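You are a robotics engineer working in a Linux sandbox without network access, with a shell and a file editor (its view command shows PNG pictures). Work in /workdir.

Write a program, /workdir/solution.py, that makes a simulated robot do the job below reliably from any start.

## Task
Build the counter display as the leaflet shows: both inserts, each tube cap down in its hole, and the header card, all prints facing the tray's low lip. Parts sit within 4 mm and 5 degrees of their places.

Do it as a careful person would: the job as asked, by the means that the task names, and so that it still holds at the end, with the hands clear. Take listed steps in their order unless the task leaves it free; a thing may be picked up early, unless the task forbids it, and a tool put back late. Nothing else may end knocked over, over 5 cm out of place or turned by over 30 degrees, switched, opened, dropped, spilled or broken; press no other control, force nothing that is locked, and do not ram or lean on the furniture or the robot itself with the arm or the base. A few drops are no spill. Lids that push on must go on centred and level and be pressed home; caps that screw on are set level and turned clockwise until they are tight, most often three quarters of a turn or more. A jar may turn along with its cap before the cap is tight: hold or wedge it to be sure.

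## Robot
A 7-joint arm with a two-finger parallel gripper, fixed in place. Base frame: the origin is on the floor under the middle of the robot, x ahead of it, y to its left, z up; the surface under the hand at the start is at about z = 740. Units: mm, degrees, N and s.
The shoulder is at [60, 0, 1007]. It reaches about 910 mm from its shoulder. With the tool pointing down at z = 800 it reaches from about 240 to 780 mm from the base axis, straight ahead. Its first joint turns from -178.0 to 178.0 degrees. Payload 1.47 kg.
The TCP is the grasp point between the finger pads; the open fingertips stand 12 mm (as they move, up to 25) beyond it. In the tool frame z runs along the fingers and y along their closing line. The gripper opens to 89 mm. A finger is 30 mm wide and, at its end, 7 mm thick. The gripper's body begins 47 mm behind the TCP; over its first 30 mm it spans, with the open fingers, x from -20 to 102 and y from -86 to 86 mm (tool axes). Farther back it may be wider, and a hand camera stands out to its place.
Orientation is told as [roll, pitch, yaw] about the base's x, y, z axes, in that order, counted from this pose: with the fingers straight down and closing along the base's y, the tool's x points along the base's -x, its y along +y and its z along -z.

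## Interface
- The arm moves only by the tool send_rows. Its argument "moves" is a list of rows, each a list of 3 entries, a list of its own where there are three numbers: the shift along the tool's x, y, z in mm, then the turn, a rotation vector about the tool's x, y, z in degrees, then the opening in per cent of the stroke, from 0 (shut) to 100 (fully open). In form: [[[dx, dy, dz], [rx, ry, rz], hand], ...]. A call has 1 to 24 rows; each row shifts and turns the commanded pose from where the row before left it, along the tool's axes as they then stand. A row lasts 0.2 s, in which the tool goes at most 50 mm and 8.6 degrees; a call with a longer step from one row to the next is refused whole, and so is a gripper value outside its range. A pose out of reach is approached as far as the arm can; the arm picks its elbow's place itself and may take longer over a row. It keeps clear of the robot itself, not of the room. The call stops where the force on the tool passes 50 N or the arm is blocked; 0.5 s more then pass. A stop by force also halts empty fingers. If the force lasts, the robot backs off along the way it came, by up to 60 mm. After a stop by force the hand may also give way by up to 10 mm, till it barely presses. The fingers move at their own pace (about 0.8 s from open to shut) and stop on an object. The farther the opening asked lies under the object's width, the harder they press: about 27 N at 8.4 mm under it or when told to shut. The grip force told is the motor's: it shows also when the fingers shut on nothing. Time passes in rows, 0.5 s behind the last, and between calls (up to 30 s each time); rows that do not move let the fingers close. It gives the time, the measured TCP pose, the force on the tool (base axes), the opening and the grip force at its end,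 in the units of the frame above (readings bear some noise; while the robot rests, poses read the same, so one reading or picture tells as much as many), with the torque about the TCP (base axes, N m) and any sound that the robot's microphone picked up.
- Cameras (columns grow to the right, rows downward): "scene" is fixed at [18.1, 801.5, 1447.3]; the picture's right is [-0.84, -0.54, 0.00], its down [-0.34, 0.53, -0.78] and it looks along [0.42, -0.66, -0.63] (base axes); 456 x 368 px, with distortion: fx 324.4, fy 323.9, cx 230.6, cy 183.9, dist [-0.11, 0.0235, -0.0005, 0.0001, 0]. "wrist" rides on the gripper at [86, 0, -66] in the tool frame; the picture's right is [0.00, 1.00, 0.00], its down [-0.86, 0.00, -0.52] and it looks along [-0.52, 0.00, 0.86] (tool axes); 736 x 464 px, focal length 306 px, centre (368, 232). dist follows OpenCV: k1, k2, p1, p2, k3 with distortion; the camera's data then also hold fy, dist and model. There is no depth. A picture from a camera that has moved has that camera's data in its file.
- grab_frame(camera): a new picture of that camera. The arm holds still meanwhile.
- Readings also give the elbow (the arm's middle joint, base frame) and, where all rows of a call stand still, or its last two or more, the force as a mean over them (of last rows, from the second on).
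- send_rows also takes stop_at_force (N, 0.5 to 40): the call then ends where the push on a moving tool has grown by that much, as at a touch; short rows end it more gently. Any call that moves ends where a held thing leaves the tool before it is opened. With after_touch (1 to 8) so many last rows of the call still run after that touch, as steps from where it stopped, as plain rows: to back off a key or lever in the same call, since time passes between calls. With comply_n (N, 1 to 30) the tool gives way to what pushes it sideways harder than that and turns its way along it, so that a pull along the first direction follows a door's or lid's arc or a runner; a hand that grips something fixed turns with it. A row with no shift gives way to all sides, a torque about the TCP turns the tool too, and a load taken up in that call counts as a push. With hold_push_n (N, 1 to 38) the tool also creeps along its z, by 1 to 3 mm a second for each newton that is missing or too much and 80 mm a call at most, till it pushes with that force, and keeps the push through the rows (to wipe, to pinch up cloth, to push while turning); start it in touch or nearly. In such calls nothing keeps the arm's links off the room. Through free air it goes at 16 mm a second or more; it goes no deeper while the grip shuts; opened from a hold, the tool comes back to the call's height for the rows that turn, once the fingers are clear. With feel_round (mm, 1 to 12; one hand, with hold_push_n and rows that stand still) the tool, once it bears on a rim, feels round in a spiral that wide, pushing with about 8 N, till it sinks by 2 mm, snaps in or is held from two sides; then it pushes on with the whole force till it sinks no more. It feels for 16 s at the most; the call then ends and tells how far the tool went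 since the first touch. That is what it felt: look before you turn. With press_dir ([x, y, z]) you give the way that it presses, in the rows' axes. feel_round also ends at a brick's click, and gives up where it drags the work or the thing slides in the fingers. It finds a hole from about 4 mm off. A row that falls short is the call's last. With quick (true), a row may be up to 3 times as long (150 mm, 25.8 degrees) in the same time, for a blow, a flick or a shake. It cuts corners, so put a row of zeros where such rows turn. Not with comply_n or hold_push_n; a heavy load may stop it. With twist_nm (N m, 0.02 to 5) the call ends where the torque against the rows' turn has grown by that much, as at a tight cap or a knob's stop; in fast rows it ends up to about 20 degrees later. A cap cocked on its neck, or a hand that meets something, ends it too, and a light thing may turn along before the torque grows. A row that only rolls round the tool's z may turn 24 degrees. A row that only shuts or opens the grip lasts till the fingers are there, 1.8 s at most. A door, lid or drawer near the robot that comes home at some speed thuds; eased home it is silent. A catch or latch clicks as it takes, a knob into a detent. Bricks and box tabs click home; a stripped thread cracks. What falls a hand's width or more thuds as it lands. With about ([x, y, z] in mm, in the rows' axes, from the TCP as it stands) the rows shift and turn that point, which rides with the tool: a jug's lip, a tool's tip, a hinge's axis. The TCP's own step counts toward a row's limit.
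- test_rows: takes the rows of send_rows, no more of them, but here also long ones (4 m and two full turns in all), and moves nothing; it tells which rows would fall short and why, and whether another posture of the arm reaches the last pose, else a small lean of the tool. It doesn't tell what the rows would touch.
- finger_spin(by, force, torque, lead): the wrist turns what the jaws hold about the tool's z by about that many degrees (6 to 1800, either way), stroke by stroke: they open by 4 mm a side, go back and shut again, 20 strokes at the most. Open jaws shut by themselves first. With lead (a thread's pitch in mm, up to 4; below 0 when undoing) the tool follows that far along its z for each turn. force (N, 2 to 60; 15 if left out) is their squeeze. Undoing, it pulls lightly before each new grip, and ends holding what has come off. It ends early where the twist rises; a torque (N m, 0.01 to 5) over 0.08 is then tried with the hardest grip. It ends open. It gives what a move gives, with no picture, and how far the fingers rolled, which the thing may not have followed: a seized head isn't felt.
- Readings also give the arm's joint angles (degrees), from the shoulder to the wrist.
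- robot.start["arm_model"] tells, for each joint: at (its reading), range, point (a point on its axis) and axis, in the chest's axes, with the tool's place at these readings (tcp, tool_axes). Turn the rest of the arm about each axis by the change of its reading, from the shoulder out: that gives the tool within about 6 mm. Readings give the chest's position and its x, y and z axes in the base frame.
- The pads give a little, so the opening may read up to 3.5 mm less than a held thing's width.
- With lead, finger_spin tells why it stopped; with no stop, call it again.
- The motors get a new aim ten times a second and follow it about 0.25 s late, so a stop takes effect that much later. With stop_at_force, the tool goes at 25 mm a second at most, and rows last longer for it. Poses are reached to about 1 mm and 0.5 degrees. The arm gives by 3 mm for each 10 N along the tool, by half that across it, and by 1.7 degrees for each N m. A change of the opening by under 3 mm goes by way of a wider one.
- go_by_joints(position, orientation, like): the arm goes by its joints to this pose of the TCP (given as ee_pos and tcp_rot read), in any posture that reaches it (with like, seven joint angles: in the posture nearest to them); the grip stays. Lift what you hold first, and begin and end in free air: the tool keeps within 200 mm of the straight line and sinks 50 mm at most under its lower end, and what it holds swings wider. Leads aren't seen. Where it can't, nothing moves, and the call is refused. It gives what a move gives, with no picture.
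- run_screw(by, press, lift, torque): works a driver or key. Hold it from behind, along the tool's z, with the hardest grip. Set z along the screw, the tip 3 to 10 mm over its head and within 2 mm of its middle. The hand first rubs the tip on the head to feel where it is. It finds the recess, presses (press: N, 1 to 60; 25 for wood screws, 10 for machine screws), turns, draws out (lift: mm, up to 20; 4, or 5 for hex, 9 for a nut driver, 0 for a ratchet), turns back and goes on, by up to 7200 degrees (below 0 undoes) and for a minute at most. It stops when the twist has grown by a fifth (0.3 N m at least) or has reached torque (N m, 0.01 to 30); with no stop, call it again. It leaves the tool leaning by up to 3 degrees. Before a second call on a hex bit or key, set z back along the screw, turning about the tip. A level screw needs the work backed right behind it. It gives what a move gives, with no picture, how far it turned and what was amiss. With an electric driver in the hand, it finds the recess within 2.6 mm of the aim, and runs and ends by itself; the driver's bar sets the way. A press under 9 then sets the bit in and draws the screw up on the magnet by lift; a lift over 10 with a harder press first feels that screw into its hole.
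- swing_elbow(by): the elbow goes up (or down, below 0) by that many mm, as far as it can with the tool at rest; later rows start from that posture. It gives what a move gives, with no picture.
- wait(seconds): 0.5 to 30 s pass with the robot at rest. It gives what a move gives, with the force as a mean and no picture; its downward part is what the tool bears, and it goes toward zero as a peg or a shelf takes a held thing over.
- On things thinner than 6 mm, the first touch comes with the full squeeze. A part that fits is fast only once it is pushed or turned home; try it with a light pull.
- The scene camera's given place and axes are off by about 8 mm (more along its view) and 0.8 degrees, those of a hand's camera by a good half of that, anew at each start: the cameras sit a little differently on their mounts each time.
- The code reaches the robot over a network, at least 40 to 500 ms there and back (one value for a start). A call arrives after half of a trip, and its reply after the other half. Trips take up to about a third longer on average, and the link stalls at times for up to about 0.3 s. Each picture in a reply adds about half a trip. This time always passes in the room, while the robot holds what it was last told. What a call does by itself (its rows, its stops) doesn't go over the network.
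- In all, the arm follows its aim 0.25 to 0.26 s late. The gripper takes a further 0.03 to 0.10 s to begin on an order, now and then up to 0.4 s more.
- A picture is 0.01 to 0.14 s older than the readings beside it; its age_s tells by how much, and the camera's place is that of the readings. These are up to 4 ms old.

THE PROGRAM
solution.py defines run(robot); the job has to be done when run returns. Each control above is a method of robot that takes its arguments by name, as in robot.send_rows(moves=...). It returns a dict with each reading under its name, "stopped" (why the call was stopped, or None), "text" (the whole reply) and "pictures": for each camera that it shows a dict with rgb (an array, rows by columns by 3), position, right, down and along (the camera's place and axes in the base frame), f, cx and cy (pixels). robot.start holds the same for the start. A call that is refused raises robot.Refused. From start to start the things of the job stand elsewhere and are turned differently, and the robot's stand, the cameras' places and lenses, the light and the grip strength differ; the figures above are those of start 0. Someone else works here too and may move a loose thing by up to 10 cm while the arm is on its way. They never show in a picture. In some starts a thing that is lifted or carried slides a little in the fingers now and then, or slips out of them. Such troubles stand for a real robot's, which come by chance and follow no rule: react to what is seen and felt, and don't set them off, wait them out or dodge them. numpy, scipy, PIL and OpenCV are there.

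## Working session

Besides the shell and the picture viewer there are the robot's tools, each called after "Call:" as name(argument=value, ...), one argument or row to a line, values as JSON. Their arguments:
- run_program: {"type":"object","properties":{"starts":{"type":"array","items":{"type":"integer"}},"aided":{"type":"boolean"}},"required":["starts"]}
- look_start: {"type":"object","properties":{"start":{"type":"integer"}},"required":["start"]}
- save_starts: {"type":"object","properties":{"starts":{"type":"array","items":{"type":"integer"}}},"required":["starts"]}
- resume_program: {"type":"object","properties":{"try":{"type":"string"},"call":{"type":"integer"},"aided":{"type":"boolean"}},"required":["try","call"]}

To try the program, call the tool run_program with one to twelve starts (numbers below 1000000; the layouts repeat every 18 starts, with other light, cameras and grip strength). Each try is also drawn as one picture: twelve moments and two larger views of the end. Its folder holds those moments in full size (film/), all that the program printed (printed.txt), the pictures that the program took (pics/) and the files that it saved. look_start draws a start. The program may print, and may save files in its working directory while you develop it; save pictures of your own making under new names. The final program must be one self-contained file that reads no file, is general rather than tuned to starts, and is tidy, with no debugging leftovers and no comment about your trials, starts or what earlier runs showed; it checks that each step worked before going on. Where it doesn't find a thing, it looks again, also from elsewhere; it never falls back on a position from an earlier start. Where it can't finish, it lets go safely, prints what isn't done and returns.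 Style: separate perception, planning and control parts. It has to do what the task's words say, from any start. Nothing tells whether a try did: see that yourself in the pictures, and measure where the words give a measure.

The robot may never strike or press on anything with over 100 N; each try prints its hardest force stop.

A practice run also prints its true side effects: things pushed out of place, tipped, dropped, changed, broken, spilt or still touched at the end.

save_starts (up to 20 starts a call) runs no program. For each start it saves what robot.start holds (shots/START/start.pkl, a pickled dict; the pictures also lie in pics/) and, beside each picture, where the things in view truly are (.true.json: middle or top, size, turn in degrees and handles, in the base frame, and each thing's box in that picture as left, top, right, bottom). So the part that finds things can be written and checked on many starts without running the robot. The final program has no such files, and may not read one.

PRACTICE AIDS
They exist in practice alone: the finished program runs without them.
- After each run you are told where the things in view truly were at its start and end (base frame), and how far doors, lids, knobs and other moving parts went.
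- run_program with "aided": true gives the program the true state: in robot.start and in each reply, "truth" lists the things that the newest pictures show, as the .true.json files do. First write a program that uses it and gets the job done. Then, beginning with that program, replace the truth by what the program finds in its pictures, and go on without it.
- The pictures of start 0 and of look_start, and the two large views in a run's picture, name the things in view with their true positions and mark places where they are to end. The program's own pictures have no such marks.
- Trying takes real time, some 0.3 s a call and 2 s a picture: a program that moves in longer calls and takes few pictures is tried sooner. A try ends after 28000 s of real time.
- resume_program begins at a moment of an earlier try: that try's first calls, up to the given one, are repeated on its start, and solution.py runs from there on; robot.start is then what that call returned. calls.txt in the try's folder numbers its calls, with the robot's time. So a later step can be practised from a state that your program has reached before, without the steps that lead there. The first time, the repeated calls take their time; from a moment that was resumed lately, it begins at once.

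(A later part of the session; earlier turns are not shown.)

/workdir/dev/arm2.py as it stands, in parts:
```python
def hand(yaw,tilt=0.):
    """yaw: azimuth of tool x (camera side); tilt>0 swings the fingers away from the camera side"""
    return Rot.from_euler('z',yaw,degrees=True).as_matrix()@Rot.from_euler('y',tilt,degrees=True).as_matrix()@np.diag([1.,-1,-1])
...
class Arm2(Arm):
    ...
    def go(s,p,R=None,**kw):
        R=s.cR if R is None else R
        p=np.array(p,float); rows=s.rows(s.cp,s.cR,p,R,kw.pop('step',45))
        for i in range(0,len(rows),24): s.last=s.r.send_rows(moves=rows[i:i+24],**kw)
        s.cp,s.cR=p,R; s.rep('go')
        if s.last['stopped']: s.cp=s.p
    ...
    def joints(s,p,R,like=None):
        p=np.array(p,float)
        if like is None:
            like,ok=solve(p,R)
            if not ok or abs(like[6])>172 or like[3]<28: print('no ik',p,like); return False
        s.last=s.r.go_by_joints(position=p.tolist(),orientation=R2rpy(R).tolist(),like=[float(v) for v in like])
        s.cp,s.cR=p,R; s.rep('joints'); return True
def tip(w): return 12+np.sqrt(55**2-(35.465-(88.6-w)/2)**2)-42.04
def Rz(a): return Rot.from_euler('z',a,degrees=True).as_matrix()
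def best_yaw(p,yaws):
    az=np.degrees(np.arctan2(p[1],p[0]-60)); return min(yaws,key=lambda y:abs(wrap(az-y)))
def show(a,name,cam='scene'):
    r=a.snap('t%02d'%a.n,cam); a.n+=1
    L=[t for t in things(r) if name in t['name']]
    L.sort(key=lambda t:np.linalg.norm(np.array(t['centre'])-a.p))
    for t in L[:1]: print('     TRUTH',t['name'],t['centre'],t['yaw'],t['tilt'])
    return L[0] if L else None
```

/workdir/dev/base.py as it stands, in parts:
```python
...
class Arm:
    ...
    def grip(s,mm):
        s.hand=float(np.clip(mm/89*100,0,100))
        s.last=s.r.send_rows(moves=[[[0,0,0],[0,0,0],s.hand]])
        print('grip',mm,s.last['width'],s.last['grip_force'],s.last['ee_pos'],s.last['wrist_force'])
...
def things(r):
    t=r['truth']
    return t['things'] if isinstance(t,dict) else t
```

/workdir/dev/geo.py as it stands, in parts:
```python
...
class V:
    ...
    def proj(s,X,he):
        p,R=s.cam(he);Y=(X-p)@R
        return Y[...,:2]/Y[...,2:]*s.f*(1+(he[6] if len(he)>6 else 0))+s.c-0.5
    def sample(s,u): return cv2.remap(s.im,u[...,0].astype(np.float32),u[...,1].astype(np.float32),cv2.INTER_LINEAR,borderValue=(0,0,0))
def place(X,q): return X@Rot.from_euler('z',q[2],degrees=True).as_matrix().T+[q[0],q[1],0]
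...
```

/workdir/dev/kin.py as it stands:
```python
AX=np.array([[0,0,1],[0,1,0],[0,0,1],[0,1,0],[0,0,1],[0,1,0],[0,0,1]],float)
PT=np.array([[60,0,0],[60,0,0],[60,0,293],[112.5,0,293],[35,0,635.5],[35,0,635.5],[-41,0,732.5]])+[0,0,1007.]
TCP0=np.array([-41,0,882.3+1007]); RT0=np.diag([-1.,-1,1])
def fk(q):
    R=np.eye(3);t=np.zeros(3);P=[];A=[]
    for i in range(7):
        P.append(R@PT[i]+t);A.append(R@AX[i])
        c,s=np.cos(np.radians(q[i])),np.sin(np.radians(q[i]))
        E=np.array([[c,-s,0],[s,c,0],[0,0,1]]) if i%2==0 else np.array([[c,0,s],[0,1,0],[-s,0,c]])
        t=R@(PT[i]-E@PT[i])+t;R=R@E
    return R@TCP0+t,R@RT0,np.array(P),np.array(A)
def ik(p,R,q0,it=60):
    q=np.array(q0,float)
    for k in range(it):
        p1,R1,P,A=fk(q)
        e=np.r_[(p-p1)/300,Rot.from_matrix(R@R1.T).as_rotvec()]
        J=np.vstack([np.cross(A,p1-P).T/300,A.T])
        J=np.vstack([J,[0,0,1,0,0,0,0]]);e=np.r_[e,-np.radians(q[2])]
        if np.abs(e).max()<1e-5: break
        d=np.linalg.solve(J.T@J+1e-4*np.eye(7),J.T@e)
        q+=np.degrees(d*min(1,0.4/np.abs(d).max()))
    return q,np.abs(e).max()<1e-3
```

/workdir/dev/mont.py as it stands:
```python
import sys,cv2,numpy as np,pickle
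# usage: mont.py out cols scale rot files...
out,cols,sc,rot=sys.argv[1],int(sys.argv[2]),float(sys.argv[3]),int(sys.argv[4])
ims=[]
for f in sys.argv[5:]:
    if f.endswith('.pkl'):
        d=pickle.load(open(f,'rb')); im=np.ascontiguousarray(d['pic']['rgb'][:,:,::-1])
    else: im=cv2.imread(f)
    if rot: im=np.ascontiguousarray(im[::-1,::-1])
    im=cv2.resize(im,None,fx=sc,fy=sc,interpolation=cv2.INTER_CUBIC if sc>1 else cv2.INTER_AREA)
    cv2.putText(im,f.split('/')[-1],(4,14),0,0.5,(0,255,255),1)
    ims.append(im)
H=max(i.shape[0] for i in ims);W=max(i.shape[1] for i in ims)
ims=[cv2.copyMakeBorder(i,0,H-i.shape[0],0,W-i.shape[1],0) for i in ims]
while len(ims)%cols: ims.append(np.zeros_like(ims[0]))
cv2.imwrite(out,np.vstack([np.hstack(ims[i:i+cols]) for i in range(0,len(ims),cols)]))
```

Call:
run_program(
  starts=[0],
)

```text
start 0: the program ran to its end; ended at 237 s after 203 calls; force stops 0; side effects: none; picture: runs/007_start0/film.png
truly, at the start (base frame, mm): display tray middle [526.0, 145.0, 759.0], turned 89.0 degrees; tall display insert middle [532.0, 418.0, 767.0], turned 97.0 degrees; low display insert middle [425.0, 373.0, 756.0], turned -92.0 degrees; header card middle [622.0, -160.0, 848.0], turned -130.0 degrees; body cream travel tube middle [368.0, 531.0, 748.0], turned -82.0 degrees; body cream travel tube middle [312.0, -141.0, 748.0], turned -85.0 degrees; foot balm travel tube middle [309.0, 340.0, 748.0], turned -90.0 degrees; foot balm travel tube middle [406.0, -322.0, 748.0], turned -64.0 degrees; foot balm travel tube middle [370.0, -8.0, 748.0], turned -85.0 degrees; hand cream travel tube middle [321.0, 442.0, 748.0], turned -92.0 degrees; hand cream travel tube middle [323.0, -220.0, 748.0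], turned -78.0 degrees; hand cream travel tube middle [288.0, 200.0, 748.0], turned -103.0 degrees; slotted block middle [624.0, -162.0, 757.0], turned -130.0 degrees
truly, at the end (base frame, mm): display tray middle [526.0, 145.0, 759.0], turned 89.0 degrees; tall display insert middle [532.0, 418.0, 767.0], turned 97.0 degrees; low display insert middle [425.0, 373.0, 756.0], turned -92.0 degrees; header card middle [622.0, -160.0, 848.0], turned -130.0 degrees; body cream travel tube middle [368.0, 531.0, 748.0], turned -82.0 degrees; body cream travel tube middle [312.0, -141.0, 748.0], turned -85.0 degrees; foot balm travel tube middle [309.0, 340.0, 748.0], turned -90.0 degrees; foot balm travel tube middle [406.0, -322.0, 748.0], turned -64.0 degrees; foot balm travel tube middle [370.0, -8.0, 748.0], turned -85.0 degrees; hand cream travel tube middle [321.0, 442.0, 748.0], turned -92.0 degrees; hand cream travel tube middle [323.0, -220.0, 748.0], turned -78.0 degrees; hand cream travel tube middle [288.0, 200.0, 748.0], turned -103.0 degrees; display leaflet middle [749.0, 293.0, 873.0], turned -81.0 degrees; slotted block middle [624.0, -162.0, 757.0], turned -130.0 degrees
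-0.4)|(-1.0 -0.4  0.2)( 0.4  0.7  0.1)( 0.1 -1.0 -0.3)( 0.2  0.6 -0.1)( 0.3  0.4  0.0)( 0.0 -1.1 -0.2)
(-0.0 -0.1  0.6)|(-0.5  0.1  0.6)(-0.0 -0.6  0.3)(-0.6  0.2 -1.5)( 1.2 -0.2  0.2)(-0.6  0.2  0.5)( 0.3  0.8 -0.5)
row1+2
(-0.3  0.2 -0.1)|( 0.7  0.2 -0.2)( 0.4  0.0 -0.3)(-0.3 -0.2 -0.2)(-0.3 -0.2 -0.2)(-0.3 -0.2 -0.2)(-0.3 -0.1  1.1)
( 0.3  0.4  0.3)|( 1.2 -1.0 -0.2)(-0.9  0.5  0.5)(-0.7 -0.0  0.1)(-0.2 -0.4 -0.1)( 0.7  0.1 -0.1)( 0.3  0.9 -0.2)
( 0.0  0.4 -0.2)|(-1.0  1.7  0.3)( 0.1 -1.3 -1.2)( 0.6  0.4  0.6)(-0.2 -0.2  0.8)(-0.5 -0.1 -0.3)( 0.9 -0.6 -0.2)
(-0.6  0.0 -0.3)|(-0.5  0.7  0.5)(-0.5 -0.6  0.0)( 0.3  0.0 -0.2)( 0.3  0.0 -0.1)( 0.4  0.0 -0.2)( 0.3  0.0 -0.2)
( 0.0  0.1  0.3)|( 0.4 -1.4 -0.8)( 0.1  0.8  1.0)(-0.5  0.3  0.1)( 0.0 -0.6  0.1)( 0.4  0.7 -1.0)(-0.6  0.4  1.1)
joints
(-0.4  0.1  0.4)|( 0.1  1.5  1.4)(-0.2  0.1  0.1)(-0.2  0.2  0.1)(-0.2  0.2  0.1)(-0.2  0.2  0.1)(-0.2  0.2  0.1)
( 0.1 -0.2 -0.3)|( 0.1 -1.2  0.6)( 0.1  0.2 -0.1)( 0.1  0.1 -0.2)( 0.1  0.1 -0.1)( 0.1  0.1 -0.1)( 0.1  0.1 -0.1)
( 0.1  0.6  0.3)|( 0.7 -1.4  1.2)( 0.7  0.1  0.5)( 0.7 -0.0  0.5)( 0.8 -0.0  0.5)( 0.7 -0.0  0.5)( 0.7 -0.0  0.5)
(-0.3 -0.7  0.3)|( 2.2  1.0  0.3)( 0.0 -0.1  0.1)(-0.1 -0.0 -0.1)(-0.1 -0.0 -0.1)(-0.1 -0.0 -0.1)(-0.1 -0.0 -0.1)
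( 0.3  0.2  0.3)|(-1.1 -1.2  1.2)( 0.2  0.3  0.2)( 0.1  0.1  0.1)( 0.1  0.1  0.2)( 0.1  0.1  0.2)( 0.1  0.1  0.2)
descents {'step': 2}
(-0.5 -0.1 -0.4)|( 1.2 -0.5 -0.1)(-0.1 -0.3 -0.3)( 0.8  0.5  0.1)( 0.2 -0.4  0.3)( 0.2 -0.2 -0.1)( 0.4 -0.1 -0.3)
(-0.1  0.2  0.1)|( 0.4  0.4  0.2)( 0.9 -0.3  0.4)( 0.3  0.8  0.3)(-0.2  0.4  0.0)(-0.3  0.5  0.4)(-0.0  0.6 -0.1)
(-0.1  0.4  0.1)|(-0.5  0.6 -0.5)(-0.3 -0.3  0.1)(-0.2 -0.6  0.5)(-0.4 -0.5  0.3)(-0.5 -0.2  0.5)( 0.2 -0.2  0.5)
descents {'step': 2, 'stop_at_force': 3}
( 0.1 -0.5  0.4)|( 0.1 -0.5  0.0)( 0.5 -0.2 -0.5)( 0.2  0.1  0.3)( 0.4 -0.6  0.6)(-0.6 -0.3  0.7)(-1.2 -0.7 -0.4)
( 0.6  0.0  0.2)|( 0.2  0.1  0.2)( 0.3  0.0 -1.6)( 0.6  0.2 -0.3)( 0.4 -0.1  0.0)( 0.4  0.0 -0.2)(-0.1 -0.4  0.0)
( 0.2 -0.1  0.0)|(-0.3 -0.4  0.2)( 0.2 -0.3  0.2)( 0.6 -0.2  0.2)( 0.4  0.6 -0.8)(-0.3  0.2 -0.2)( 0.3 -0.4  0.2)
descents {'step': 6, 'stop_at_force': 3}
( 0.6 -0.0  0.0)|( 0.0 -0.5 -0.4)( 0.0 -0.3 -0.2)(-0.1  0.7  0.1)( 0.2  0.4  0.2)(-0.4 -0.1 -0.5)( 0.1  0.1  0.5)
(-0.3  0.3 -0.4)|( 0.3  0.2  0.5)( 0.2  0.4  0.1)( 0.6 -0.8  1.1)( 0.2  0.4  1.2)( 0.2 -0.1  0.4)(-0.3 -0.0 -0.1)
(-0.3 -0.3  0.3)|( 0.1 -0.3  0.0)(-0.5 -0.8  0.6)(-0.7  0.3 -0.2)(-0.4  0.4  0.4)(-0.6  0.1 -0.8)(-0.9 -0.9 -0.1)
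```

```bash
cd /workdir; cat runs/007_start0/printed.txt | cut -c1-370 | head -22
```

```text
random walk
(-0.4 -0.5 -2.4)(-0.6 -1.7 -2.4)(-1.3 -2.4 -2.8)(-0.1 -2.4 -1.9)( 0.9 -1.1 -1.3)( 1.8 -1.4  0.1)(-0.1 -3.1 -0.6)( 0.2 -1.7 -0.8)( 0.1 -1.3  0.8)(-0.6 -1.6  0.4)(-1.3 -1.6 -0.4)(-0.2  0.8  1.1)
steps of 0.3 in x
(-0.2 -1.1 -0.6)( 0.7 -0.1 -0.5)( 1.7  0.1 -0.6)( 0.9 -0.2 -0.4)( 1.6 -1.2 -0.6)( 1.5 -1.0 -0.6)( 2.0 -0.6 -0.6)( 2.8 -1.6 -0.6)( 2.7 -1.4 -0.7)( 3.5 -0.8 -0.7)( 3.5 -0.8 -0.7)( 3.5 -0.8 -0.7)( 3.5 -0.8 -0.7)( 1.9 -0.4 -0.6)( 2.0 -0.5 -0.7)( 2.0 -0.5 -0.7)( 1.4 -0.9 -0.5)( 0.6  0.0 -0.7)(-0.1 -1.0 -0.5)(-0.2 -0.9 -0.7)
row1
( 0.8 -0.6  0.4)|(-0.4  0.9  0.3)(-0.0 -0.3 -1.1)(-0.0 -0.2  0.9)(-0.2 -0.2  0.7)(-0.3 -0.2 -0.5)( 0.6  0.6  0.5)
(-0.3  0.0  0.4)|(-0.5  1.7 -0.5)( 0.2  0.3  0.0)(-0.4 -1.0  0.4)( 0.4  0.1  0.4)(-0.8 -0.4 -0.7)( 1.2 -0.8  0.4)
(-0.0  0.1 -0.1)|( 0.6  0.8  0.9)(-0.3 -0.2 -0.8)(-0.5  0.1  0.3)( 0.5  0.6 -0.7)(-0.0 -1.0 -0.7)(-0.4  0.1  0.7)
(-0.1 -0.2 -0.4)|(-1.0 -0.4  0.2)( 0.4  0.7  0.1)( 0.1 -1.0 -0.3)( 0.2  0.6 -0.1)( 0.3  0.4  0.0)( 0.0 -1.1 -0.2)
(-0.0 -0.1  0.6)|(-0.5  0.1  0.6)(-0.0 -0.6  0.3)(-0.6  0.2 -1.5)( 1.2 -0.2  0.2)(-0.6  0.2  0.5)( 0.3  0.8 -0.5)
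row1+2
(-0.3  0.2 -0.1)|( 0.7  0.2 -0.2)( 0.4  0.0 -0.3)(-0.3 -0.2 -0.2)(-0.3 -0.2 -0.2)(-0.3 -0.2 -0.2)(-0.3 -0.1  1.1)
( 0.3  0.4  0.3)|( 1.2 -1.0 -0.2)(-0.9  0.5  0.5)(-0.7 -0.0  0.1)(-0.2 -0.4 -0.1)( 0.7  0.1 -0.1)( 0.3  0.9 -0.2)
( 0.0  0.4 -0.2)|(-1.0  1.7  0.3)( 0.1 -1.3 -1.2)( 0.6  0.4  0.6)(-0.2 -0.2  0.8)(-0.5 -0.1 -0.3)( 0.9 -0.6 -0.2)
(-0.6  0.0 -0.3)|(-0.5  0.7  0.5)(-0.5 -0.6  0.0)( 0.3  0.0 -0.2)( 0.3  0.0 -0.1)( 0.4  0.0 -0.2)( 0.3  0.0 -0.2)
( 0.0  0.1  0.3)|( 0.4 -1.4 -0.8)( 0.1  0.8  1.0)(-0.5  0.3  0.1)( 0.0 -0.6  0.1)( 0.4  0.7 -1.0)(-0.6  0.4  1.1)
joints
(-0.4  0.1  0.4)|( 0.1  1.5  1.4)(-0.2  0.1  0.1)(-0.2  0.2  0.1)(-0.2  0.2  0.1)(-0.2  0.2  0.1)(-0.2  0.2  0.1)
( 0.1 -0.2 -0.3)|( 0.1 -1.2  0.6)( 0.1  0.2 -0.1)( 0.1  0.1 -0.2)( 0.1  0.1 -0.1)( 0.1  0.1 -0.1)( 0.1  0.1 -0.1)
( 0.1  0.6  0.3)|( 0.7 -1.4  1.2)( 0.7  0.1  0.5)( 0.7 -0.0  0.5)( 0.8 -0.0  0.5)( 0.7 -0.0  0.5)( 0.7 -0.0  0.5)
(-0.3 -0.7  0.3)|( 2.2  1.0  0.3)( 0.0 -0.1  0.1)(-0.1 -0.0 -0.1)(-0.1 -0.0 -0.1)(-0.1 -0.0 -0.1)(-0.1 -0.0 -0.1)
( 0.3  0.2  0.3)|(-1.1 -1.2  1.2)( 0.2  0.3  0.2)( 0.1  0.1  0.1)( 0.1  0.1  0.2)( 0.1  0.1  0.2)( 0.1  0.1  0.2)
```

```bash
cd /workdir; cat >> dev/kin.py <<'E'
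def postures(p,R):
    """all elbow-up solutions with joint 3 at zero"""
    q7=np.radians(np.arange(-176,176.1,1.))
    c,s=np.cos(q7)[:,None],np.sin(q7)[:,None]
    u=-(c*R[:,0]-s*R[:,1]); n=-(s*R[:,0]+c*R[:,1]); z=R[:,2]
    W=p-246.8*z+76*u-[60,0,1007]
    q1=np.arctan2(W[:,1],W[:,0]);r=np.hypot(W[:,0],W[:,1]);D=np.hypot(r,W[:,2])
    a,b=np.hypot(52.5,293),np.hypot(77.5,342.5);oa,ob=np.arctan2(52.5,293),np.arctan2(77.5,342.5)
    with np.errstate(invalid='ignore'):
        bend=np.arccos((D*D-a*a-b*b)/(2*a*b))
    q4=bend+oa+ob
    q2=np.arctan2(r,W[:,2])-np.arctan2(b*np.sin(bend),a+b*np.cos(bend))-oa
    e=q2+q4; f=np.stack([np.sin(e)*np.cos(q1),np.sin(e)*np.sin(q1),np.cos(e)],1)
    y=np.stack([-np.sin(q1),np.cos(q1),0*q1],1); x=np.cross(y,f)
    q5=np.arctan2(-(n*x).sum(1),(n*y).sum(1)); q6=np.arctan2(-(u*f).sum(1),f@z)
    g=(f*n).sum(1); Q=np.degrees(np.stack([q1,q2,0*q1,q4,q5,q6,q7],1))
    out=[]
    for i in np.nonzero(g[:-1]*g[1:]<=0)[0]:
        t=g[i]/(g[i]-g[i+1]); out.append(Q[i]+t*((Q[i+1]-Q[i]+180)%360-180))
    return out
E
cat > dev/t.py <<'E'
exec(open('dev/base.py').read());exec(open('dev/kin.py').read());exec(open('dev/arm2.py').read())
np.set_printoptions(precision=1,suppress=True)
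for q in ([20,30,0,100,-60,70,60],[-10,10,0,120,10,40,-100]):
    p,R,_,_=fk(q)
    for s in postures(p,R): print(s,fk(s)[0]-p)
E
python3 dev/t.py
cat dev/base.py dev/kin.py dev/arm2.py > solution.py; cat >> solution.py <<'E'
def pick(p,R):
    S=[q for q in postures(np.array(p,float),R) if q[5]>0 and abs(q[4])<150]; return S[0]
def run(robot):
    a=Arm2(robot)
    def J(p,R=None):
        R=a.cR if R is None else R
        try: a.joints(p,R,pick(p,R))
        except robot.Refused as e: print('REFUSED',p,e); a.go(p,R)
    T=things(robot.start)
    g=lambda n:[t for t in T if n in t['name']][0]
    a.go(a.p+[0,0,1100-a.p[2]])
    J([420,100,1080],hand(0))
    tp=np.array([526.3,144.7,740]); ty=88.9
    for name,H,y,depth,zrel,c in (('tall',54,24,13,0.5,[532,418]),('low',32,-32.3,7,30.5,[425,373])):
        t=g(name); c=np.array([*c,760.]); yaw=best_yaw(c,[t['yaw'],t['yaw']+180])
        a.grip(72); z=740+H-depth+tip(55)
        J([c[0],c[1],900],hand(yaw)); J([c[0],c[1],z]); a.grip(46); a.go([c[0],c[1],z+90]); show(a,name,'wrist')
        d=tp+Rz(ty)@[0,y,0]; yaw=best_yaw(d,[ty,ty+180])
        J([d[0],d[1],z+80],hand(yaw)); J([d[0],d[1],z+41]); show(a,name,'wrist')
        a.go([d[0],d[1],z+3+zrel],step=4,stop_at_force=4); show(a,name,'wrist'); a.grip(59); a.go([d[0],d[1],900]); show(a,name,'wrist'); show(a,'tray','wrist')
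    for k,(c,yw,t1,dep) in enumerate((([309,340],-90,30,7),([321,442],-92,30,18),([288,200],-103,22,35))):
        az=yw+90; ax=Rz(az)@[np.cos(np.radians(8)),0,-np.sin(np.radians(8))]
        cen=np.array([*c,748.]); R=hand(az,t1)
        corner=cen+ax*2; corner[2]=741.5
        p=corner-R@[15,0,tip(31)]
        a.grip(48); J(p+[0,0,80],R); show(a,'tube','wrist'); J(p+[0,0,6]);a.go(p,step=3,stop_at_force=4); a.grip(20); t=show(a,'tube','wrist')
        a.go(p+[0,0,100])
        Rt=np.array([Rz(az)@[0,-1,0],np.cross(ax,Rz(az)@[0,-1,0]),ax]).T
        cap=cen-50*ax; Rrel=Rt.T@R; prel=Rt.T@(p-cap)
        spot=np.array([470,460,740.]); best=None
        Rs=Rz(20); R2=Rs@Rrel; p2=spot+Rs@prel
        J(p2+[0,0,80],R2); show(a,'tube','wrist'); a.go(p2+[0,0,8]); a.go(p2-[0,0,4],step=2,stop_at_force=3); show(a,'tube')
        a.grip(55); a.go(a.cp-R2[:,2]*50+[0,0,30]); a.go(a.cp+[0,0,100]); t=show(a,'tube','wrist')
        c=np.array(t['centre'],float); yaw=best_yaw(c,[t['yaw'],t['yaw']+180]); a.grip(35)
        J([c[0],c[1],900],hand(yaw)); show(a,'tube','wrist'); z=840-dep+24.5; J([c[0],c[1],z]); a.grip(0); show(a,'tube','wrist'); a.go([c[0],c[1],z+140]); show(a,'tube','wrist')
        d=tp+Rz(ty)@[(k-1.5)*47,24,0]; yaw2=ty
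        J([d[0],d[1],z+140],hand(yaw2)); J([d[0],d[1],z+60]); show(a,'tube','wrist'); a.go([d[0],d[1],z+20],step=2,stop_at_force=3); show(a,'tube','wrist'); a.grip(25); a.go([d[0],d[1],980]); show(a,'tube','wrist')
        J([400,300,1000],hand(0))
E
```

```text
[  23.1   68.8    0.    41.6  125.2  -82.8 -135.4] [ 0. -0.  0.]
[ 20.  30.   0. 100. -60.  70.  60.] [ 0.  0. -0.]
[ -10.   10.    0.  120.   10.   40. -100.] [ 0. -0.  0.]
[ -11.8   36.8    0.    75.6 -172.   -57.6   81.6] [ 0.  0. -0.]
```

Call:
run_program(
  starts=[0],
  aided=true,
)

```text
start 0: the program ran to its end; ended at 157 s after 137 calls; force stops 0; side effects: none; picture: runs/008_start0/film.png
truly, at the start (base frame, mm): display tray middle [526.0, 145.0, 759.0], turned 89.0 degrees; tall display insert middle [532.0, 418.0, 767.0], turned 97.0 degrees; low display insert middle [425.0, 373.0, 756.0], turned -92.0 degrees; header card middle [622.0, -160.0, 848.0], turned -130.0 degrees; body cream travel tube middle [368.0, 531.0, 748.0], turned -82.0 degrees; body cream travel tube middle [312.0, -141.0, 748.0], turned -85.0 degrees; foot balm travel tube middle [309.0, 340.0, 748.0], turned -90.0 degrees; foot balm travel tube middle [406.0, -322.0, 748.0], turned -64.0 degrees; foot balm travel tube middle [370.0, -8.0, 748.0], turned -85.0 degrees; hand cream travel tube middle [321.0, 442.0, 748.0], turned -92.0 degrees; hand cream travel tube middle [323.0, -220.0, 748.0], turned -78.0 degrees; hand cream travel tube middle [288.0, 200.0, 748.0], turned -103.0 degrees; slotted block middle [624.0, -162.0, 757.0], turned -130.0 degrees
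truly, at the end (base frame, mm): display tray middle [526.0, 144.0, 759.0], turned 89.0 degrees; tall display insert middle [502.0, 144.0, 771.0], turned 89.0 degrees; low display insert middle [559.0, 144.0, 760.0], turned -91.0 degrees; header card middle [622.0, -160.0, 848.0], turned -130.0 degrees; body cream travel tube middle [368.0, 531.0, 748.0], turned -82.0 degrees; body cream travel tube middle [312.0, -141.0, 748.0], turned -85.0 degrees; foot balm travel tube middle [500.0, 74.0, 830.0], turned 97.0 degrees; foot balm travel tube middle [406.0, -322.0, 748.0], turned -64.0 degrees; foot balm travel tube middle [370.0, -8.0, 748.0], turned -85.0 degrees; hand cream travel tube middle [502.0, 122.0, 830.0], turned 88.0 degrees; hand cream travel tube middle [323.0, -220.0, 748.0], turned -78.0 degrees; hand cream travel tube middle [503.0, 169.0, 830.0], turned 89.0 degrees; display leaflet middle [749.0, 293.0, 873.0], turned -81.0 degrees
9   90   79 -146] F [-1.1, 0.6, -0.7] w 29.8 23.8
go 130.7 [477. 440. 780.] err [0.1 0.7 4.1] [ 0.   0.2 -0. ] stopped in row 6: the force on the tool changed by as much as was asked; the commanded pose now lies on the row's line, as far along as the tool got q [  30   50   -5   98   90   78 -147] F [1.0, 0.0, 1.5] w 29.8 24.1
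     TRUTH hand cream travel tube [470.0, 461.0, 790.0] 20.0 1
grip 55 55.1 0.0 [477.4, 440.7, 784.3] [-0.1, -0.1, -0.5]
go 133.2 [494. 395. 826.] err [ 0.5 -1.2  0.7] [ 0.   0.2 -0. ]  q [  26   44   -8  102   85   83 -145] F [-0.3, 0.5, 0.4] w 55.1 0.0
go 134.5 [494. 395. 926.] err [-0.4  1.1 -0.4] [-0.1  0.3 -0. ]  q [  26   31   -8  105   82   83 -135] F [0.2, 0.5, -0.3] w 55.1 0.1
     TRUTH hand cream travel tube [469.0, 461.0, 790.0] 20.0 0
grip 35 34.6 0.1 [494.1, 396.2, 926.3] [-0.8, 0.0, 0.5]
joints 139.6 [469. 461. 900.] err [-0.1  0.1  0.1] [-0.2 -0.2 -0.2]  q [48 32  0 84  0 64 29] F [0.6, -0.9, -0.5] w 34.6 0.1
     TRUTH hand cream travel tube [469.0, 461.0, 790.0] 20.0 0
joints 140.8 [469. 461. 830.] err [ 0.4 -0.2 -0.4] [-0.2 -0.1 -0.1]  q [48 37  0 89 -1 55 29] F [0.1, -1.2, 0.0] w 34.6 0.1
grip 0 11.3 27.0 [469.3, 460.9, 830.0] [-0.5, 0.4, -1.2]
     TRUTH hand cream travel tube [469.0, 461.0, 790.0] 20.0 0
go 143.7 [469. 461. 970.] err [-0.2  1.7  0.4] [-0.2  0.  -0.1]  q [48 30  1 76 -1 74 29] F [0.4, 0.7, -0.7] w 11.3 26.7
     TRUTH hand cream travel tube [469.0, 463.0, 930.0] 20.0 0
joints 146.7 [503. 169. 970.] err [0.1 0.2 0. ] [-0.1  0.1 -0. ]  q [ 21   1   0 115   0  64 -68] F [-0.5, 0.1, 0.1] w 11.3 26.7
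joints 147.8 [503. 169. 890.] err [ 0.3 -0.2 -0.3] [-0.1  0.1 -0.1]  q [ 21   6   0 123   0  51 -68] F [0.7, 0.5, -0.3] w 11.3 27.3
     TRUTH hand cream travel tube [503.0, 169.0, 849.0] 89.0 0
go 151.0 [503. 169. 850.] err [ 1.   0.1 20.4] [-0.1  0.  -0. ] stopped in row 12: the force on the tool changed by as much as was asked; the commanded pose now lies on the row's line, as far along as the tool got q [ 21   8   0 124   0  48 -68] F [0.0, 0.8, 0.2] w 11.3 27.5
     TRUTH hand cream travel tube [504.0, 169.0, 830.0] 89.0 0
grip 25 25.1 0.0 [503.7, 168.8, 869.9] [-0.2, -0.1, -0.3]
go 153.4 [503. 169. 980.] err [-1.1 -0.7 -2.7] [-0.1  0.  -0.1]  q [ 20   0   0 115   0  65 -68] F [-0.1, 0.0, -0.9] w 25.1 0.0
     TRUTH hand cream travel tube [503.0, 169.0, 830.0] 89.0 0
joints 156.7 [ 400.  300. 1000.] err [-0.1 -0.3  0.3] [ 0.1 -0.1 -0.1]  q [ 40  -4   1 116   0  68  41] F [0.2, -0.3, -0.2] w 25.1 0.0
```

```bash
cd /workdir; cat runs/008_start0/printed.txt | sed 's/the force on the tool changed.*got/F/; s/ q \[[^]]*\]//; s/ travel tube//' | cut -c1-150 | grep -v "^chest\|^elbow\|^joint \|^joints allow"
```

```text
go 0.8 [ 391.  -26. 1100.] err [1.5 0.4 0.4] [ 0.  -0.1  0.1]  F [0.3, 0.5, -0.2] w 88.6 0.0
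joints 4.8 [ 420.  100. 1080.] err [-0.4 -0.3  0. ] [-0.1  0.1  0. ]  F [0.2, -0.7, 0.1] w 88.6 0.0
grip 72 72.1 0.1 [420.1, 100.2, 1080.1] [0.7, 0.7, -0.5]
joints 8.0 [532. 418. 900.] err [-0.6  0.2  0. ] [-0.1 -0.2  0. ]  F [-0.2, 0.0, -0.1] w 72.1 0.0
joints 9.0 [532. 418. 803.] err [0.2 0.3 0.4] [-0.2 -0.1  0.1]  F [0.1, -1.2, 1.0] w 72.1 0.1
grip 46 55.2 23.2 [531.8, 418.1, 802.7] [-0.2, -0.1, 1.0]
go 11.4 [532. 418. 893.] err [-1.7 -1.2 -0.9] [-0.2 -0.1  0.1]  F [-1.2, 0.1, 0.4] w 55.2 22.4
     TRUTH tall display insert [530.0, 416.0, 857.0] 97.0 0
joints 13.2 [502. 145. 883.] err [-0.2 -0.3 -0.3] [ 0.   0.1 -0. ]  F [-0.5, -0.1, -0.6] w 55.2 23.0
joints 14.1 [502. 145. 844.] err [ 0.2 -0.3  0.2] [ 0.   0.1 -0. ]  F [0.0, 0.3, -0.8] w 55.2 23.6
     TRUTH tall display insert [502.0, 145.0, 808.0] 89.0 0
go 17.0 [502. 145. 806.] err [ 0.2 -0.2  0.4] [-0.1  0.1 -0. ]  F [0.7, 1.2, 1.8] w 55.2 23.3
     TRUTH tall display insert [503.0, 144.0, 771.0] 89.0 0
grip 59 58.2 0.1 [502.2, 144.5, 806.2] [0.4, -0.2, -0.6]
go 19.4 [502. 145. 900.] err [ 0.5 -1.8 -2.2] [-0.1  0.  -0. ]  F [0.5, 0.1, -0.3] w 58.2 0.0
     TRUTH tall display insert [502.0, 144.0, 771.0] 89.0 0
     TRUTH display tray [526.0, 144.0, 759.0] 89.0 0
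grip 72 71.7 0.1 [503.2, 143.2, 897.1] [-0.5, 0.6, 0.3]
joints 22.2 [425. 373. 900.] err [-0.6  0.3  0.4] [-0.  -0.1 -0.2]  F [0.9, 0.6, -0.3] w 71.7 0.1
joints 23.3 [425. 373. 787.] err [ 0.1 -0.2  0.1] [ 0.   0.  -0.3]  F [-0.3, 0.5, -0.3] w 71.7 0.0
grip 46 54.9 24.6 [424.8, 372.7, 786.7] [0.4, -0.2, -0.9]
go 25.7 [425. 373. 877.] err [-0.4  0.7  0.8] [0.  0.  0.2]  F [-0.2, 0.6, 0.4] w 54.9 24.5
     TRUTH low display insert [425.0, 374.0, 847.0] -92.0 0
joints 28.0 [559. 144. 867.] err [-0.2  0.6  1.5] [-0.2 -0.1  0. ]  F [0.1, 0.3, 0.3] w 54.9 24.8
joints 29.7 [559. 144. 828.] err [ 0.   0.1 -0.4] [-0.2  0.  -0. ]  F [0.3, -0.2, -0.3] w 54.9 24.3
     TRUTH low display insert [559.0, 145.0, 797.0] -91.0 0
go 30.8 [559. 144. 820.] err [-0.1  0.2  0. ] [-0.2  0.  -0. ]  F [-0.2, -0.2, 0.4] w 54.9 24.3
     TRUTH low display insert [558.0, 145.0, 790.0] -91.0 0
grip 59 58.6 0.0 [558.5, 144.3, 820.2] [-0.5, 0.0, -0.4]
go 33.3 [559. 144. 900.] err [-1.   1.4  1.4] [-0.1 -0.1 -0.1]  F [-0.6, -0.2, -1.1] w 58.6 0.1
     TRUTH low display insert [559.0, 144.0, 760.0] -91.0 0
     TRUTH display tray [526.0, 144.0, 759.0] 89.0 0
grip 48 47.5 0.0 [558.0, 145.7, 901.9] [0.0, 0.4, 0.9]
joints 37.5 [310. 340. 850.] err [0.  0.1 0. ] [-0.3  0.1  0.1]  F [-0.6, 0.4, 0.5] w 47.5 0.1
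     TRUTH foot balm [309.0, 340.0, 748.0] -90.0 98
joints 38.6 [310. 340. 776.] err [0.1 0.6 0.1] [-0.3  0.3  0.2]  F [0.5, 0.9, -0.1] w 47.5 0.0
go 39.7 [310. 340. 770.] err [0.9 1.1 0.1] [-0.2  0.1  0.1]  F [-0.3, 0.2, -1.0] w 47.5 0.0
grip 20 30.1 25.4 [310.9, 340.8, 770.4] [-0.8, 0.4, -0.5]
     TRUTH foot balm [310.0, 341.0, 748.0] -90.0 97
go 42.2 [310. 340. 870.] err [-0.4  0.5  1.4] [ 0.  -0.1  0. ]  F [-0.3, -0.5, -0.2] w 30.1 25.6
REFUSED [477.60129013 439.115627   868.15646957] it found no way there; nothing moved
go 46.3 [478. 439. 868.] err [0.8 0.8 0.7] [-0.1 -0.1  0. ]  F [0.1, 0.1, -0.3] w 30.1 25.6
     TRUTH foot balm [471.0, 461.0, 871.0] 20.0 1
go 47.6 [478. 439. 796.] err [-1.   0.5  0.5] [-0.1 -0.1 -0.1]  F [-0.9, -0.3, -0.4] w 30.1 25.1
go 49.4 [478. 439. 784.] err [0.3 0.3 4.1] [ 0.  -0.  -0.1] stopped in row 6: F F [0.0, -0.6, 0.8] w 30.1 24.7
     TRUTH foot balm [470.0, 461.0, 790.0] 20.0 1
grip 55 54.8 0.1 [477.9, 439.3, 788.3] [-0.2, -0.6, 1.0]
go 52.6 [494. 396. 837.] err [ 1.2 -1.   0.4] [ 0.  -0.  -0.1]  F [-0.2, 0.3, 0.0] w 54.8 0.1
go 53.8 [494. 396. 937.] err [ 0.9 -2.8  0.6] [-0.2 -0.1 -0.2]  F [0.0, -0.7, -0.9] w 54.8 0.1
     TRUTH foot balm [470.0, 461.0, 790.0] 20.0 0
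grip 35 35.0 0.1 [495.1, 394.5, 937.0] [-1.0, -1.1, 0.1]
joints 59.8 [470. 461. 900.] err [ 0.9 -0.2  0.3] [0.2 0.1 0.1]  F [0.9, -1.3, -0.7] w 35.0 0.0
     TRUTH foot balm [470.0, 461.0, 790.0] 20.0 0
joints 60.8 [470. 461. 858.] err [ 0.3 -0.3  0.9] [0.2 0.2 0.1]  F [0.7, -0.4, -0.1] w 35.0 0.0
grip 0 3.8 24.2 [470.2, 460.9, 858.0] [0.0, 0.9, -1.2]
     TRUTH foot balm [470.0, 461.0, 790.0] 20.0 0
go 63.9 [470. 461. 998.] err [ 1.  -0.3  0.5] [0.2 0.2 0.1]  F [-0.5, -0.7, -0.6] w 3.8 24.6
     TRUTH foot balm [471.0, 461.0, 930.0] 20.0 0
joints 67.0 [501.  75. 998.] err [-0.5 -0.6 -0.2] [-0.3  0.  -0.2]  F [-1.1, 0.4, 0.1] w 3.8 24.3
joints 68.1 [501.  75. 918.] err [-0.3  0.2  0.1] [-0.2 -0.1 -0.2]  F [0.3, 0.2, 0.5] w 3.8 24.3
     TRUTH foot balm [501.0, 75.0, 850.0] 89.0 1
go 69.5 [501.  75. 878.] err [ 0.6  0.8 38.1] [-0.2 -0.1 -0.2] stopped in row 3: F F [1.0, -0.4, 0.5] w 3.8 24.4
     TRUTH foot balm [502.0, 75.0, 848.0] 89.0 0
grip 25 24.9 0.1 [501.5, 75.4, 915.6] [-1.0, -0.5, 0.0]
go 71.7 [501.  75. 980.] err [-1.4 -2.5  0.8] [-0.2 -0.1 -0.2]  F [-0.8, 0.3, -0.8] w 24.9 0.0
     TRUTH foot balm [500.0, 73.0, 830.0] 97.0 0
joints 75.0 [ 400.  300. 1000.] err [-0.1  0.2 -0.1] [0.2 0.1 0.2]  F [0.4, -0.3, -0.2] w 24.9 0.0
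grip 48 48.0 0.1 [400.0, 300.1, 999.9] [0.7, 0.0, -0.1]
joints 77.7 [322. 442. 850.] err [-0.5  0.5 -0.2] [-0.1 -0.1  0.1]  F [0.2, -0.1, 0.1] w 48.0 0.1
     TRUTH hand cream [321.0, 442.0, 748.0] -92.0 98
joints 78.8 [322. 442. 776.] err [-0.1 -0.3 -0.4] [-0.1  0.1  0.1]  F [0.3, 0.3, -0.6] w 48.0 0.1
go 79.9 [322. 442. 770.] err [0.  1.3 0.1] [-0.1  0.   0. ]  F [-1.1, 0.1, 0.3] w 48.0 0.0
grip 20 30.4 24.2 [322.4, 443.4, 770.7] [-1.1, 0.3, 0.3]
     TRUTH hand cream [321.0, 443.0, 748.0] -92.0 98
go 82.5 [322. 442. 870.] err [-0.5 -1.8  1.3] [-0.1  0.   0. ]  F [0.0, -0.2, -0.6] w 30.4 24.4
REFUSED [477.60129013 439.115627   868.15646957] it found no way there; nothing moved
go 86.8 [478. 439. 868.] err [0.3 0.9 1.2] [ 0.  -0.1  0. ]  F [-1.5, 0.8, 0.2] w 30.4 24.4
     TRUTH hand cream [471.0, 461.0, 870.0] 20.0 1
go 88.1 [478. 439. 796.] err [-1.6  0.1 -0.6] [-0.   0.1  0.1]  F [0.2, 0.1, 0.2] w 30.4 24.1
go 90.0 [478. 439. 784.] err [0.3 0.2 4.3] [-0.   0.1  0.1] stopped in row 6: F F [-0.3, -0.3, 1.1] w 30.4 24.2
     TRUTH hand cream [470.0, 460.0, 790.0] 20.0 0
grip 55 55.2 0.2 [477.8, 439.3, 788.5] [-1.5, 0.4, 0.4]
go 92.5 [494. 396. 837.] err [-1.4  0.4  1.1] [ 0.   0.  -0.1]  F [-0.6, 0.4, 0.2] w 55.2 0.1
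go 93.7 [494. 396. 937.] err [-0.6  0.5 -0.2] [-0.1  0.1 -0. ]  F [0.4, 0.0, -0.1] w 55.2 0.1
     TRUTH hand cream [470.0, 460.0, 790.0] 20.0 0
grip 35 35.2 0.0 [493.5, 396.3, 937.0] [-0.2, -0.5, -0.2]
joints 98.7 [470. 460. 900.] err [0.3 0.  0.3] [ 0.1 -0.1  0.1]  F [-0.5, 0.2, 0.5] w 35.2 0.1
     TRUTH hand cream [470.0, 460.0, 790.0] 20.0 0
joints 99.8 [470. 460. 846.] err [ 0.3 -0.1 -0.2] [ 0.1 -0.1  0.1]  F [0.8, 0.3, 0.6] w 35.2 0.1
grip 0 6.6 26.6 [470.3, 459.7, 846.7] [0.3, -0.2, 0.0]
     TRUTH hand cream [470.0, 460.0, 790.0] 20.0 1
go 102.8 [470. 460. 986.] err [-0.6  1.   1.7] [ 0.1 -0.1  0.1]  F [0.2, -0.8, -0.4] w 6.6 26.3
     TRUTH hand cream [470.0, 461.0, 932.0] 20.0 1
joints 105.8 [502. 122. 986.] err [ 0.  -0.4 -0.1] [ 0.   0.  -0.2]  F [0.7, 0.2, -0.6] w 6.6 26.4
joints 106.8 [502. 122. 906.] err [ 0.  -0.3 -0.1] [-0.1  0.1 -0.2]  F [0.3, -0.6, -0.2] w 6.6 27.1
     TRUTH hand cream [501.0, 121.0, 849.0] 89.0 1
go 110.0 [502. 122. 866.] err [ 0.3 -0.2 20.3] [ 0.   0.  -0.2] stopped in row 12: F F [-1.1, 0.0, 0.1] w 6.6 26.5
     TRUTH hand cream [502.0, 122.0, 830.0] 89.0 1
grip 25 24.7 0.1 [502.2, 121.5, 886.8] [0.0, 0.5, 0.3]
go 112.6 [502. 122. 980.] err [-2.1  0.2 -0.5] [ 0.   0.  -0.2]  F [0.2, 0.5, -0.7] w 24.7 0.1
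     TRUTH hand cream [501.0, 122.0, 830.0] 89.0 0
joints 115.8 [ 400.  300. 1000.] err [0.1 0.4 0.4] [0.1 0.2 0.1]  F [0.1, 0.6, 0.1] w 24.7 0.0
grip 48 48.0 0.0 [400.2, 300.3, 1000.5] [-0.6, 0.6, -0.2]
joints 118.4 [285. 201. 850.] err [-0.  -1.1 -0.1] [ 0.1  0.1 -0.2]  F [-0.1, 0.7, 0.1] w 48.0 0.1
     TRUTH hand cream [288.0, 200.0, 748.0] -103.0 98
joints 119.7 [285. 201. 776.] err [ 0.5  0.5 -0.1] [-0.   0.2 -0.1]  F [-0.5, 0.1, -0.7] w 48.0 0.1
go 120.7 [285. 201. 770.] err [0.1 0.1 0.2] [ 0.   0.1 -0.1]  F [-0.2, 0.6, 0.7] w 48.0 0.1
grip 20 29.8 24.1 [285.5, 200.7, 770.2] [0.2, 1.1, -0.7]
     TRUTH hand cream [288.0, 200.0, 748.0] -104.0 98
go 123.3 [285. 201. 870.] err [ 0.3 -1.5  0.2] [-0.  -0.  -0.1]  F [0.1, 0.0, 0.2] w 29.8 24.2
REFUSED [477.28263928 439.99111302 864.25176279] it found no way there; nothing moved
go 127.6 [477. 440. 864.] err [ 0.3  0.9 -1. ] [-0.1 -0.1  0. ]  F [0.4, -0.7, -0.5] w 29.8 24.1
     TRUTH hand cream [470.0, 461.0, 869.0] 20.0 1
go 128.9 [477. 440. 792.] err [ 1.  -0.3  0.5] [ 0.   0.2 -0. ]  F [-1.1, 0.6, -0.7] w 29.8 23.8
go 130.7 [477. 440. 780.] err [0.1 0.7 4.1] [ 0.   0.2 -0. ] stopped in row 6: F F [1.0, 0.0, 1.5] w 29.8 24.1
     TRUTH hand cream [470.0, 461.0, 790.0] 20.0 1
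grip 55 55.1 0.0 [477.4, 440.7, 784.3] [-0.1, -0.1, -0.5]
go 133.2 [494. 395. 826.] err [ 0.5 -1.2  0.7] [ 0.   0.2 -0. ]  F [-0.3, 0.5, 0.4] w 55.1 0.0
go 134.5 [494. 395. 926.] err [-0.4  1.1 -0.4] [-0.1  0.3 -0. ]  F [0.2, 0.5, -0.3] w 55.1 0.1
     TRUTH hand cream [469.0, 461.0, 790.0] 20.0 0
grip 35 34.6 0.1 [494.1, 396.2, 926.3] [-0.8, 0.0, 0.5]
joints 139.6 [469. 461. 900.] err [-0.1  0.1  0.1] [-0.2 -0.2 -0.2]  F [0.6, -0.9, -0.5] w 34.6 0.1
     TRUTH hand cream [469.0, 461.0, 790.0] 20.0 0
joints 140.8 [469. 461. 830.] err [ 0.4 -0.2 -0.4] [-0.2 -0.1 -0.1]  F [0.1, -1.2, 0.0] w 34.6 0.1
grip 0 11.3 27.0 [469.3, 460.9, 830.0] [-0.5, 0.4, -1.2]
     TRUTH hand cream [469.0, 461.0, 790.0] 20.0 0
go 143.7 [469. 461. 970.] err [-0.2  1.7  0.4] [-0.2  0.  -0.1]  F [0.4, 0.7, -0.7] w 11.3 26.7
     TRUTH hand cream [469.0, 463.0, 930.0] 20.0 0
joints 146.7 [503. 169. 970.] err [0.1 0.2 0. ] [-0.1  0.1 -0. ]  F [-0.5, 0.1, 0.1] w 11.3 26.7
joints 147.8 [503. 169. 890.] err [ 0.3 -0.2 -0.3] [-0.1  0.1 -0.1]  F [0.7, 0.5, -0.3] w 11.3 27.3
     TRUTH hand cream [503.0, 169.0, 849.0] 89.0 0
go 151.0 [503. 169. 850.] err [ 1.   0.1 20.4] [-0.1  0.  -0. ] stopped in row 12: F F [0.0, 0.8, 0.2] w 11.3 27.5
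     TRUTH hand cream [504.0, 169.0, 830.0] 89.0 0
grip 25 25.1 0.0 [503.7, 168.8, 869.9] [-0.2, -0.1, -0.3]
go 153.4 [503. 169. 980.] err [-1.1 -0.7 -2.7] [-0.1  0.  -0.1]  F [-0.1, 0.0, -0.9] w 25.1 0.0
     TRUTH hand cream [503.0, 169.0, 830.0] 89.0 0
joints 156.7 [ 400.  300. 1000.] err [-0.1 -0.3  0.3] [ 0.1 -0.1 -0.1]  F [0.2, -0.3, -0.2] w 25.1 0.0
```

```bash
cd /workdir; cat > dev/col.py <<'E'
import sys;sys.path.insert(0,'dev')
from geo import *
import json
he=np.array([0,0,-9,0,0,0.])
class V2(V):
    def __init__(s,p):
        s.rgb=p['rgb'];s.f=p['f'];s.c=np.array([p['cx'],p['cy']]);s.R=np.array([p['right'],p['down'],p['along']]).T;s.p=np.array(p['position'],float)
        s.im=cv2.GaussianBlur(s.rgb.astype(np.float32),(0,0),0.6)
tiles=[];S={}
for i in range(18):
    d=pickle.load(open(f'shots/{i}/start.pkl','rb'));v=V2(d['pictures']['wrist'])
    T=json.load(open(f'shots/{i}/pics/000_scene.true.json'))['things']
    tu=np.array([t['centre'] for t in T if 'tube' in t['name']])
    P=np.stack(np.meshgrid(np.linspace(tu[:,0].min(),tu[:,0].min()+250,30),np.linspace(tu[:,1].min(),tu[:,1].max(),60),[740]),-1).reshape(-1,1,3)
    c=v.sample(v.proj(P,he)).reshape(-1,3);c=c[c.sum(1)>120];tab=np.median(c,0)
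    L=np.log((v.im+6)/(tab+6));F=np.stack([L[...,0]-L[...,1],L[...,2]-L[...,1],L[...,1]],-1)
    print(i,tab,'finger',np.median(v.im[440:,:][v.im[440:].sum(-1)<100],0))
    vis=np.dstack([128+F[...,1]*200,128+F[...,2]*70,128+F[...,0]*200]).clip(0,255).astype(np.uint8)
    if i in(0,1,3,12,14,16): tiles.append(vis)
    def add(k,P):
        u=v.proj(P[:,None],he).astype(np.float32);ok=(u[:,0,0]>5)&(u[:,0,0]<730)&(u[:,0,1]>5)&(u[:,0,1]<290)
        if ok.all(): S.setdefault(k,[]).append(np.median(cv2.remap(F,u[...,0],u[...,1],1)[:,0],0))
    for t in T:
        q=[*t['centre'][:2],t['yaw']];n=t['name'][:4]
        if 'tube' in t['name']:
            add(n,place(np.array([[0,-22,762],[4,-22,762],[-4,-22,762.]]),q));add(n+'top',place(np.array([[0,42,744],[8,42,744],[-8,42,744.]]),q));add(n+'lab',place(np.array([[6,-3,756],[-6,-3,756],[0,22,750.]]),q));add('cap',place(np.array([[0,-40,766.],[3,-40,766]]),q))
        if n in('tall','low '): add('tan',place(np.array([[x,y,t['foot_top_z'][1]] for x in(-47,0,47) for y in(-18,18)]),q))
        if n=='disp' and 'tray' in t['name']: add('trayfloor',place(np.array([[x,y,744] for x in(-27,0,27) for y in(-18,18)]),q)); add('traywall',place(np.array([[x,58,778] for x in(-27,0,27)]),q))
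        if n=='head': add('card',place(np.array([[x,0,800] for x in(-27,0,27)]),q))
for k,a in S.items():
    a=np.array(a);print(k,len(a),'min',np.percentile(a,3,axis=0),'med',np.median(a,0),'max',np.percentile(a,97,axis=0))
cv2.imwrite('view/a.png',np.vstack([np.hstack(tiles[:3]),np.hstack(tiles[3:])]))
# leaflet corners by triangulation
E
python3 dev/col.py; r=runs/005_start0; python3 dev/mont.py view/b.png 2 1 0 $r/v{00,01,02,18}.pkl runs/003_start0/{a,n}.pkl; python3 - <<'E'
import pickle,glob
for s in (0,5,16):
  for f in sorted(glob.glob(f'/workdir/runs/005_start{s}/*.pkl')):
    L=[t for t in pickle.load(open(f,'rb'))['truth'] if 'leaflet' in t['name'] or 'tin' in t['name']]
    if len(L)>1: print(L);break
E
```

```text
0 [113.3  121.49 124.26] finger [21.62 22.72 23.5 ]
1 [144.41 144.32 142.36] finger [15.85 14.5  13.71]
2 [120.04 119.4  112.93] finger [9.67 8.97 8.3 ]
3 [119.5  122.78 121.29] finger [6.05 5.81 5.76]
4 [115.7  113.82 103.98] finger [27.39 24.47 18.64]
5 [113.85 113.54 106.93] finger [17.46 16.45 14.63]
6 [133.26 132.09 129.62] finger [17.05 15.6  14.8 ]
7 [114.38 112.38 105.74] finger [14.05 13.09 12.34]
8 [100.13 108.43 107.15] finger [10.92 11.8  11.28]
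9 [91.3  94.94 92.01] finger [15.28 15.05 13.32]
10 [104.88 105.05  98.62] finger [12.87 12.27 10.33]
11 [93.15 94.53 94.8 ] finger [7.64 7.44 8.08]
12 [155.11 155.69 151.12] finger [24.67 23.24 21.65]
13 [126.97 125.75 116.99] finger [15.64 14.45 12.19]
14 [ 97.37 105.2  107.82] finger [6.28 6.8  7.17]
15 [125.27 131.67 133.51] finger [11.14 11.28 11.16]
16 [141.67 133.53 128.  ] finger [26.2  21.66 18.92]
17 [130.14 130.7  126.77] finger [7.75 7.09 6.11]
trayfloor 10 min [ 0.36 -0.34 -0.76] med [ 0.38 -0.32 -0.6 ] max [ 0.4  -0.3  -0.56]
traywall 11 min [ 0.12 -0.55 -2.25] med [ 0.55 -0.32 -1.54] max [ 0.76 -0.08 -0.36]
body 24 min [ 0.02 -0.23  0.17] med [ 0.07 -0.15  0.52] max [ 0.13 -0.1   0.62]
bodytop 19 min [ 0.01 -0.18  0.02] med [ 0.06 -0.13  0.53] max [ 0.08 -0.05  0.63]
bodylab 20 min [ 0.13 -0.65 -0.8 ] med [ 0.35 -0.43 -0.46] max [ 0.52 -0.21  0.19]
cap 93 min [-0.02 -0.06  0.35] med [0.03 0.01 0.59] max [0.09 0.05 0.7 ]
foot 37 min [ 0.17  0.03 -0.25] med [0.29 0.07 0.26] max [0.44 0.1  0.43]
foottop 36 min [-0.01  0.01 -0.7 ] med [0.26 0.07 0.28] max [0.75 0.1  0.37]
footlab 36 min [ 0.35 -0.05 -1.26] med [ 0.74  0.06 -0.75] max [1.09 0.18 0.15]
hand 34 min [-0.44 -0.34 -0.24] med [-0.37 -0.31  0.31] max [-0.07 -0.09  0.5 ]
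handtop 35 min [-0.53 -0.47 -0.76] med [-0.33 -0.28  0.31] max [-0.02  0.    0.4 ]
handlab 34 min [-0.71 -0.55 -0.82] med [-0.43 -0.35 -0.47] max [-0.17 -0.23  0.3 ]
card 3 min [ 0.19 -0.5  -0.93] med [ 0.24 -0.16 -0.62] max [ 0.44 -0.11 -0.49]
tan 5 min [ 0.11 -0.36  0.02] med [ 0.2  -0.33  0.12] max [ 0.21 -0.2   0.3 ]
```

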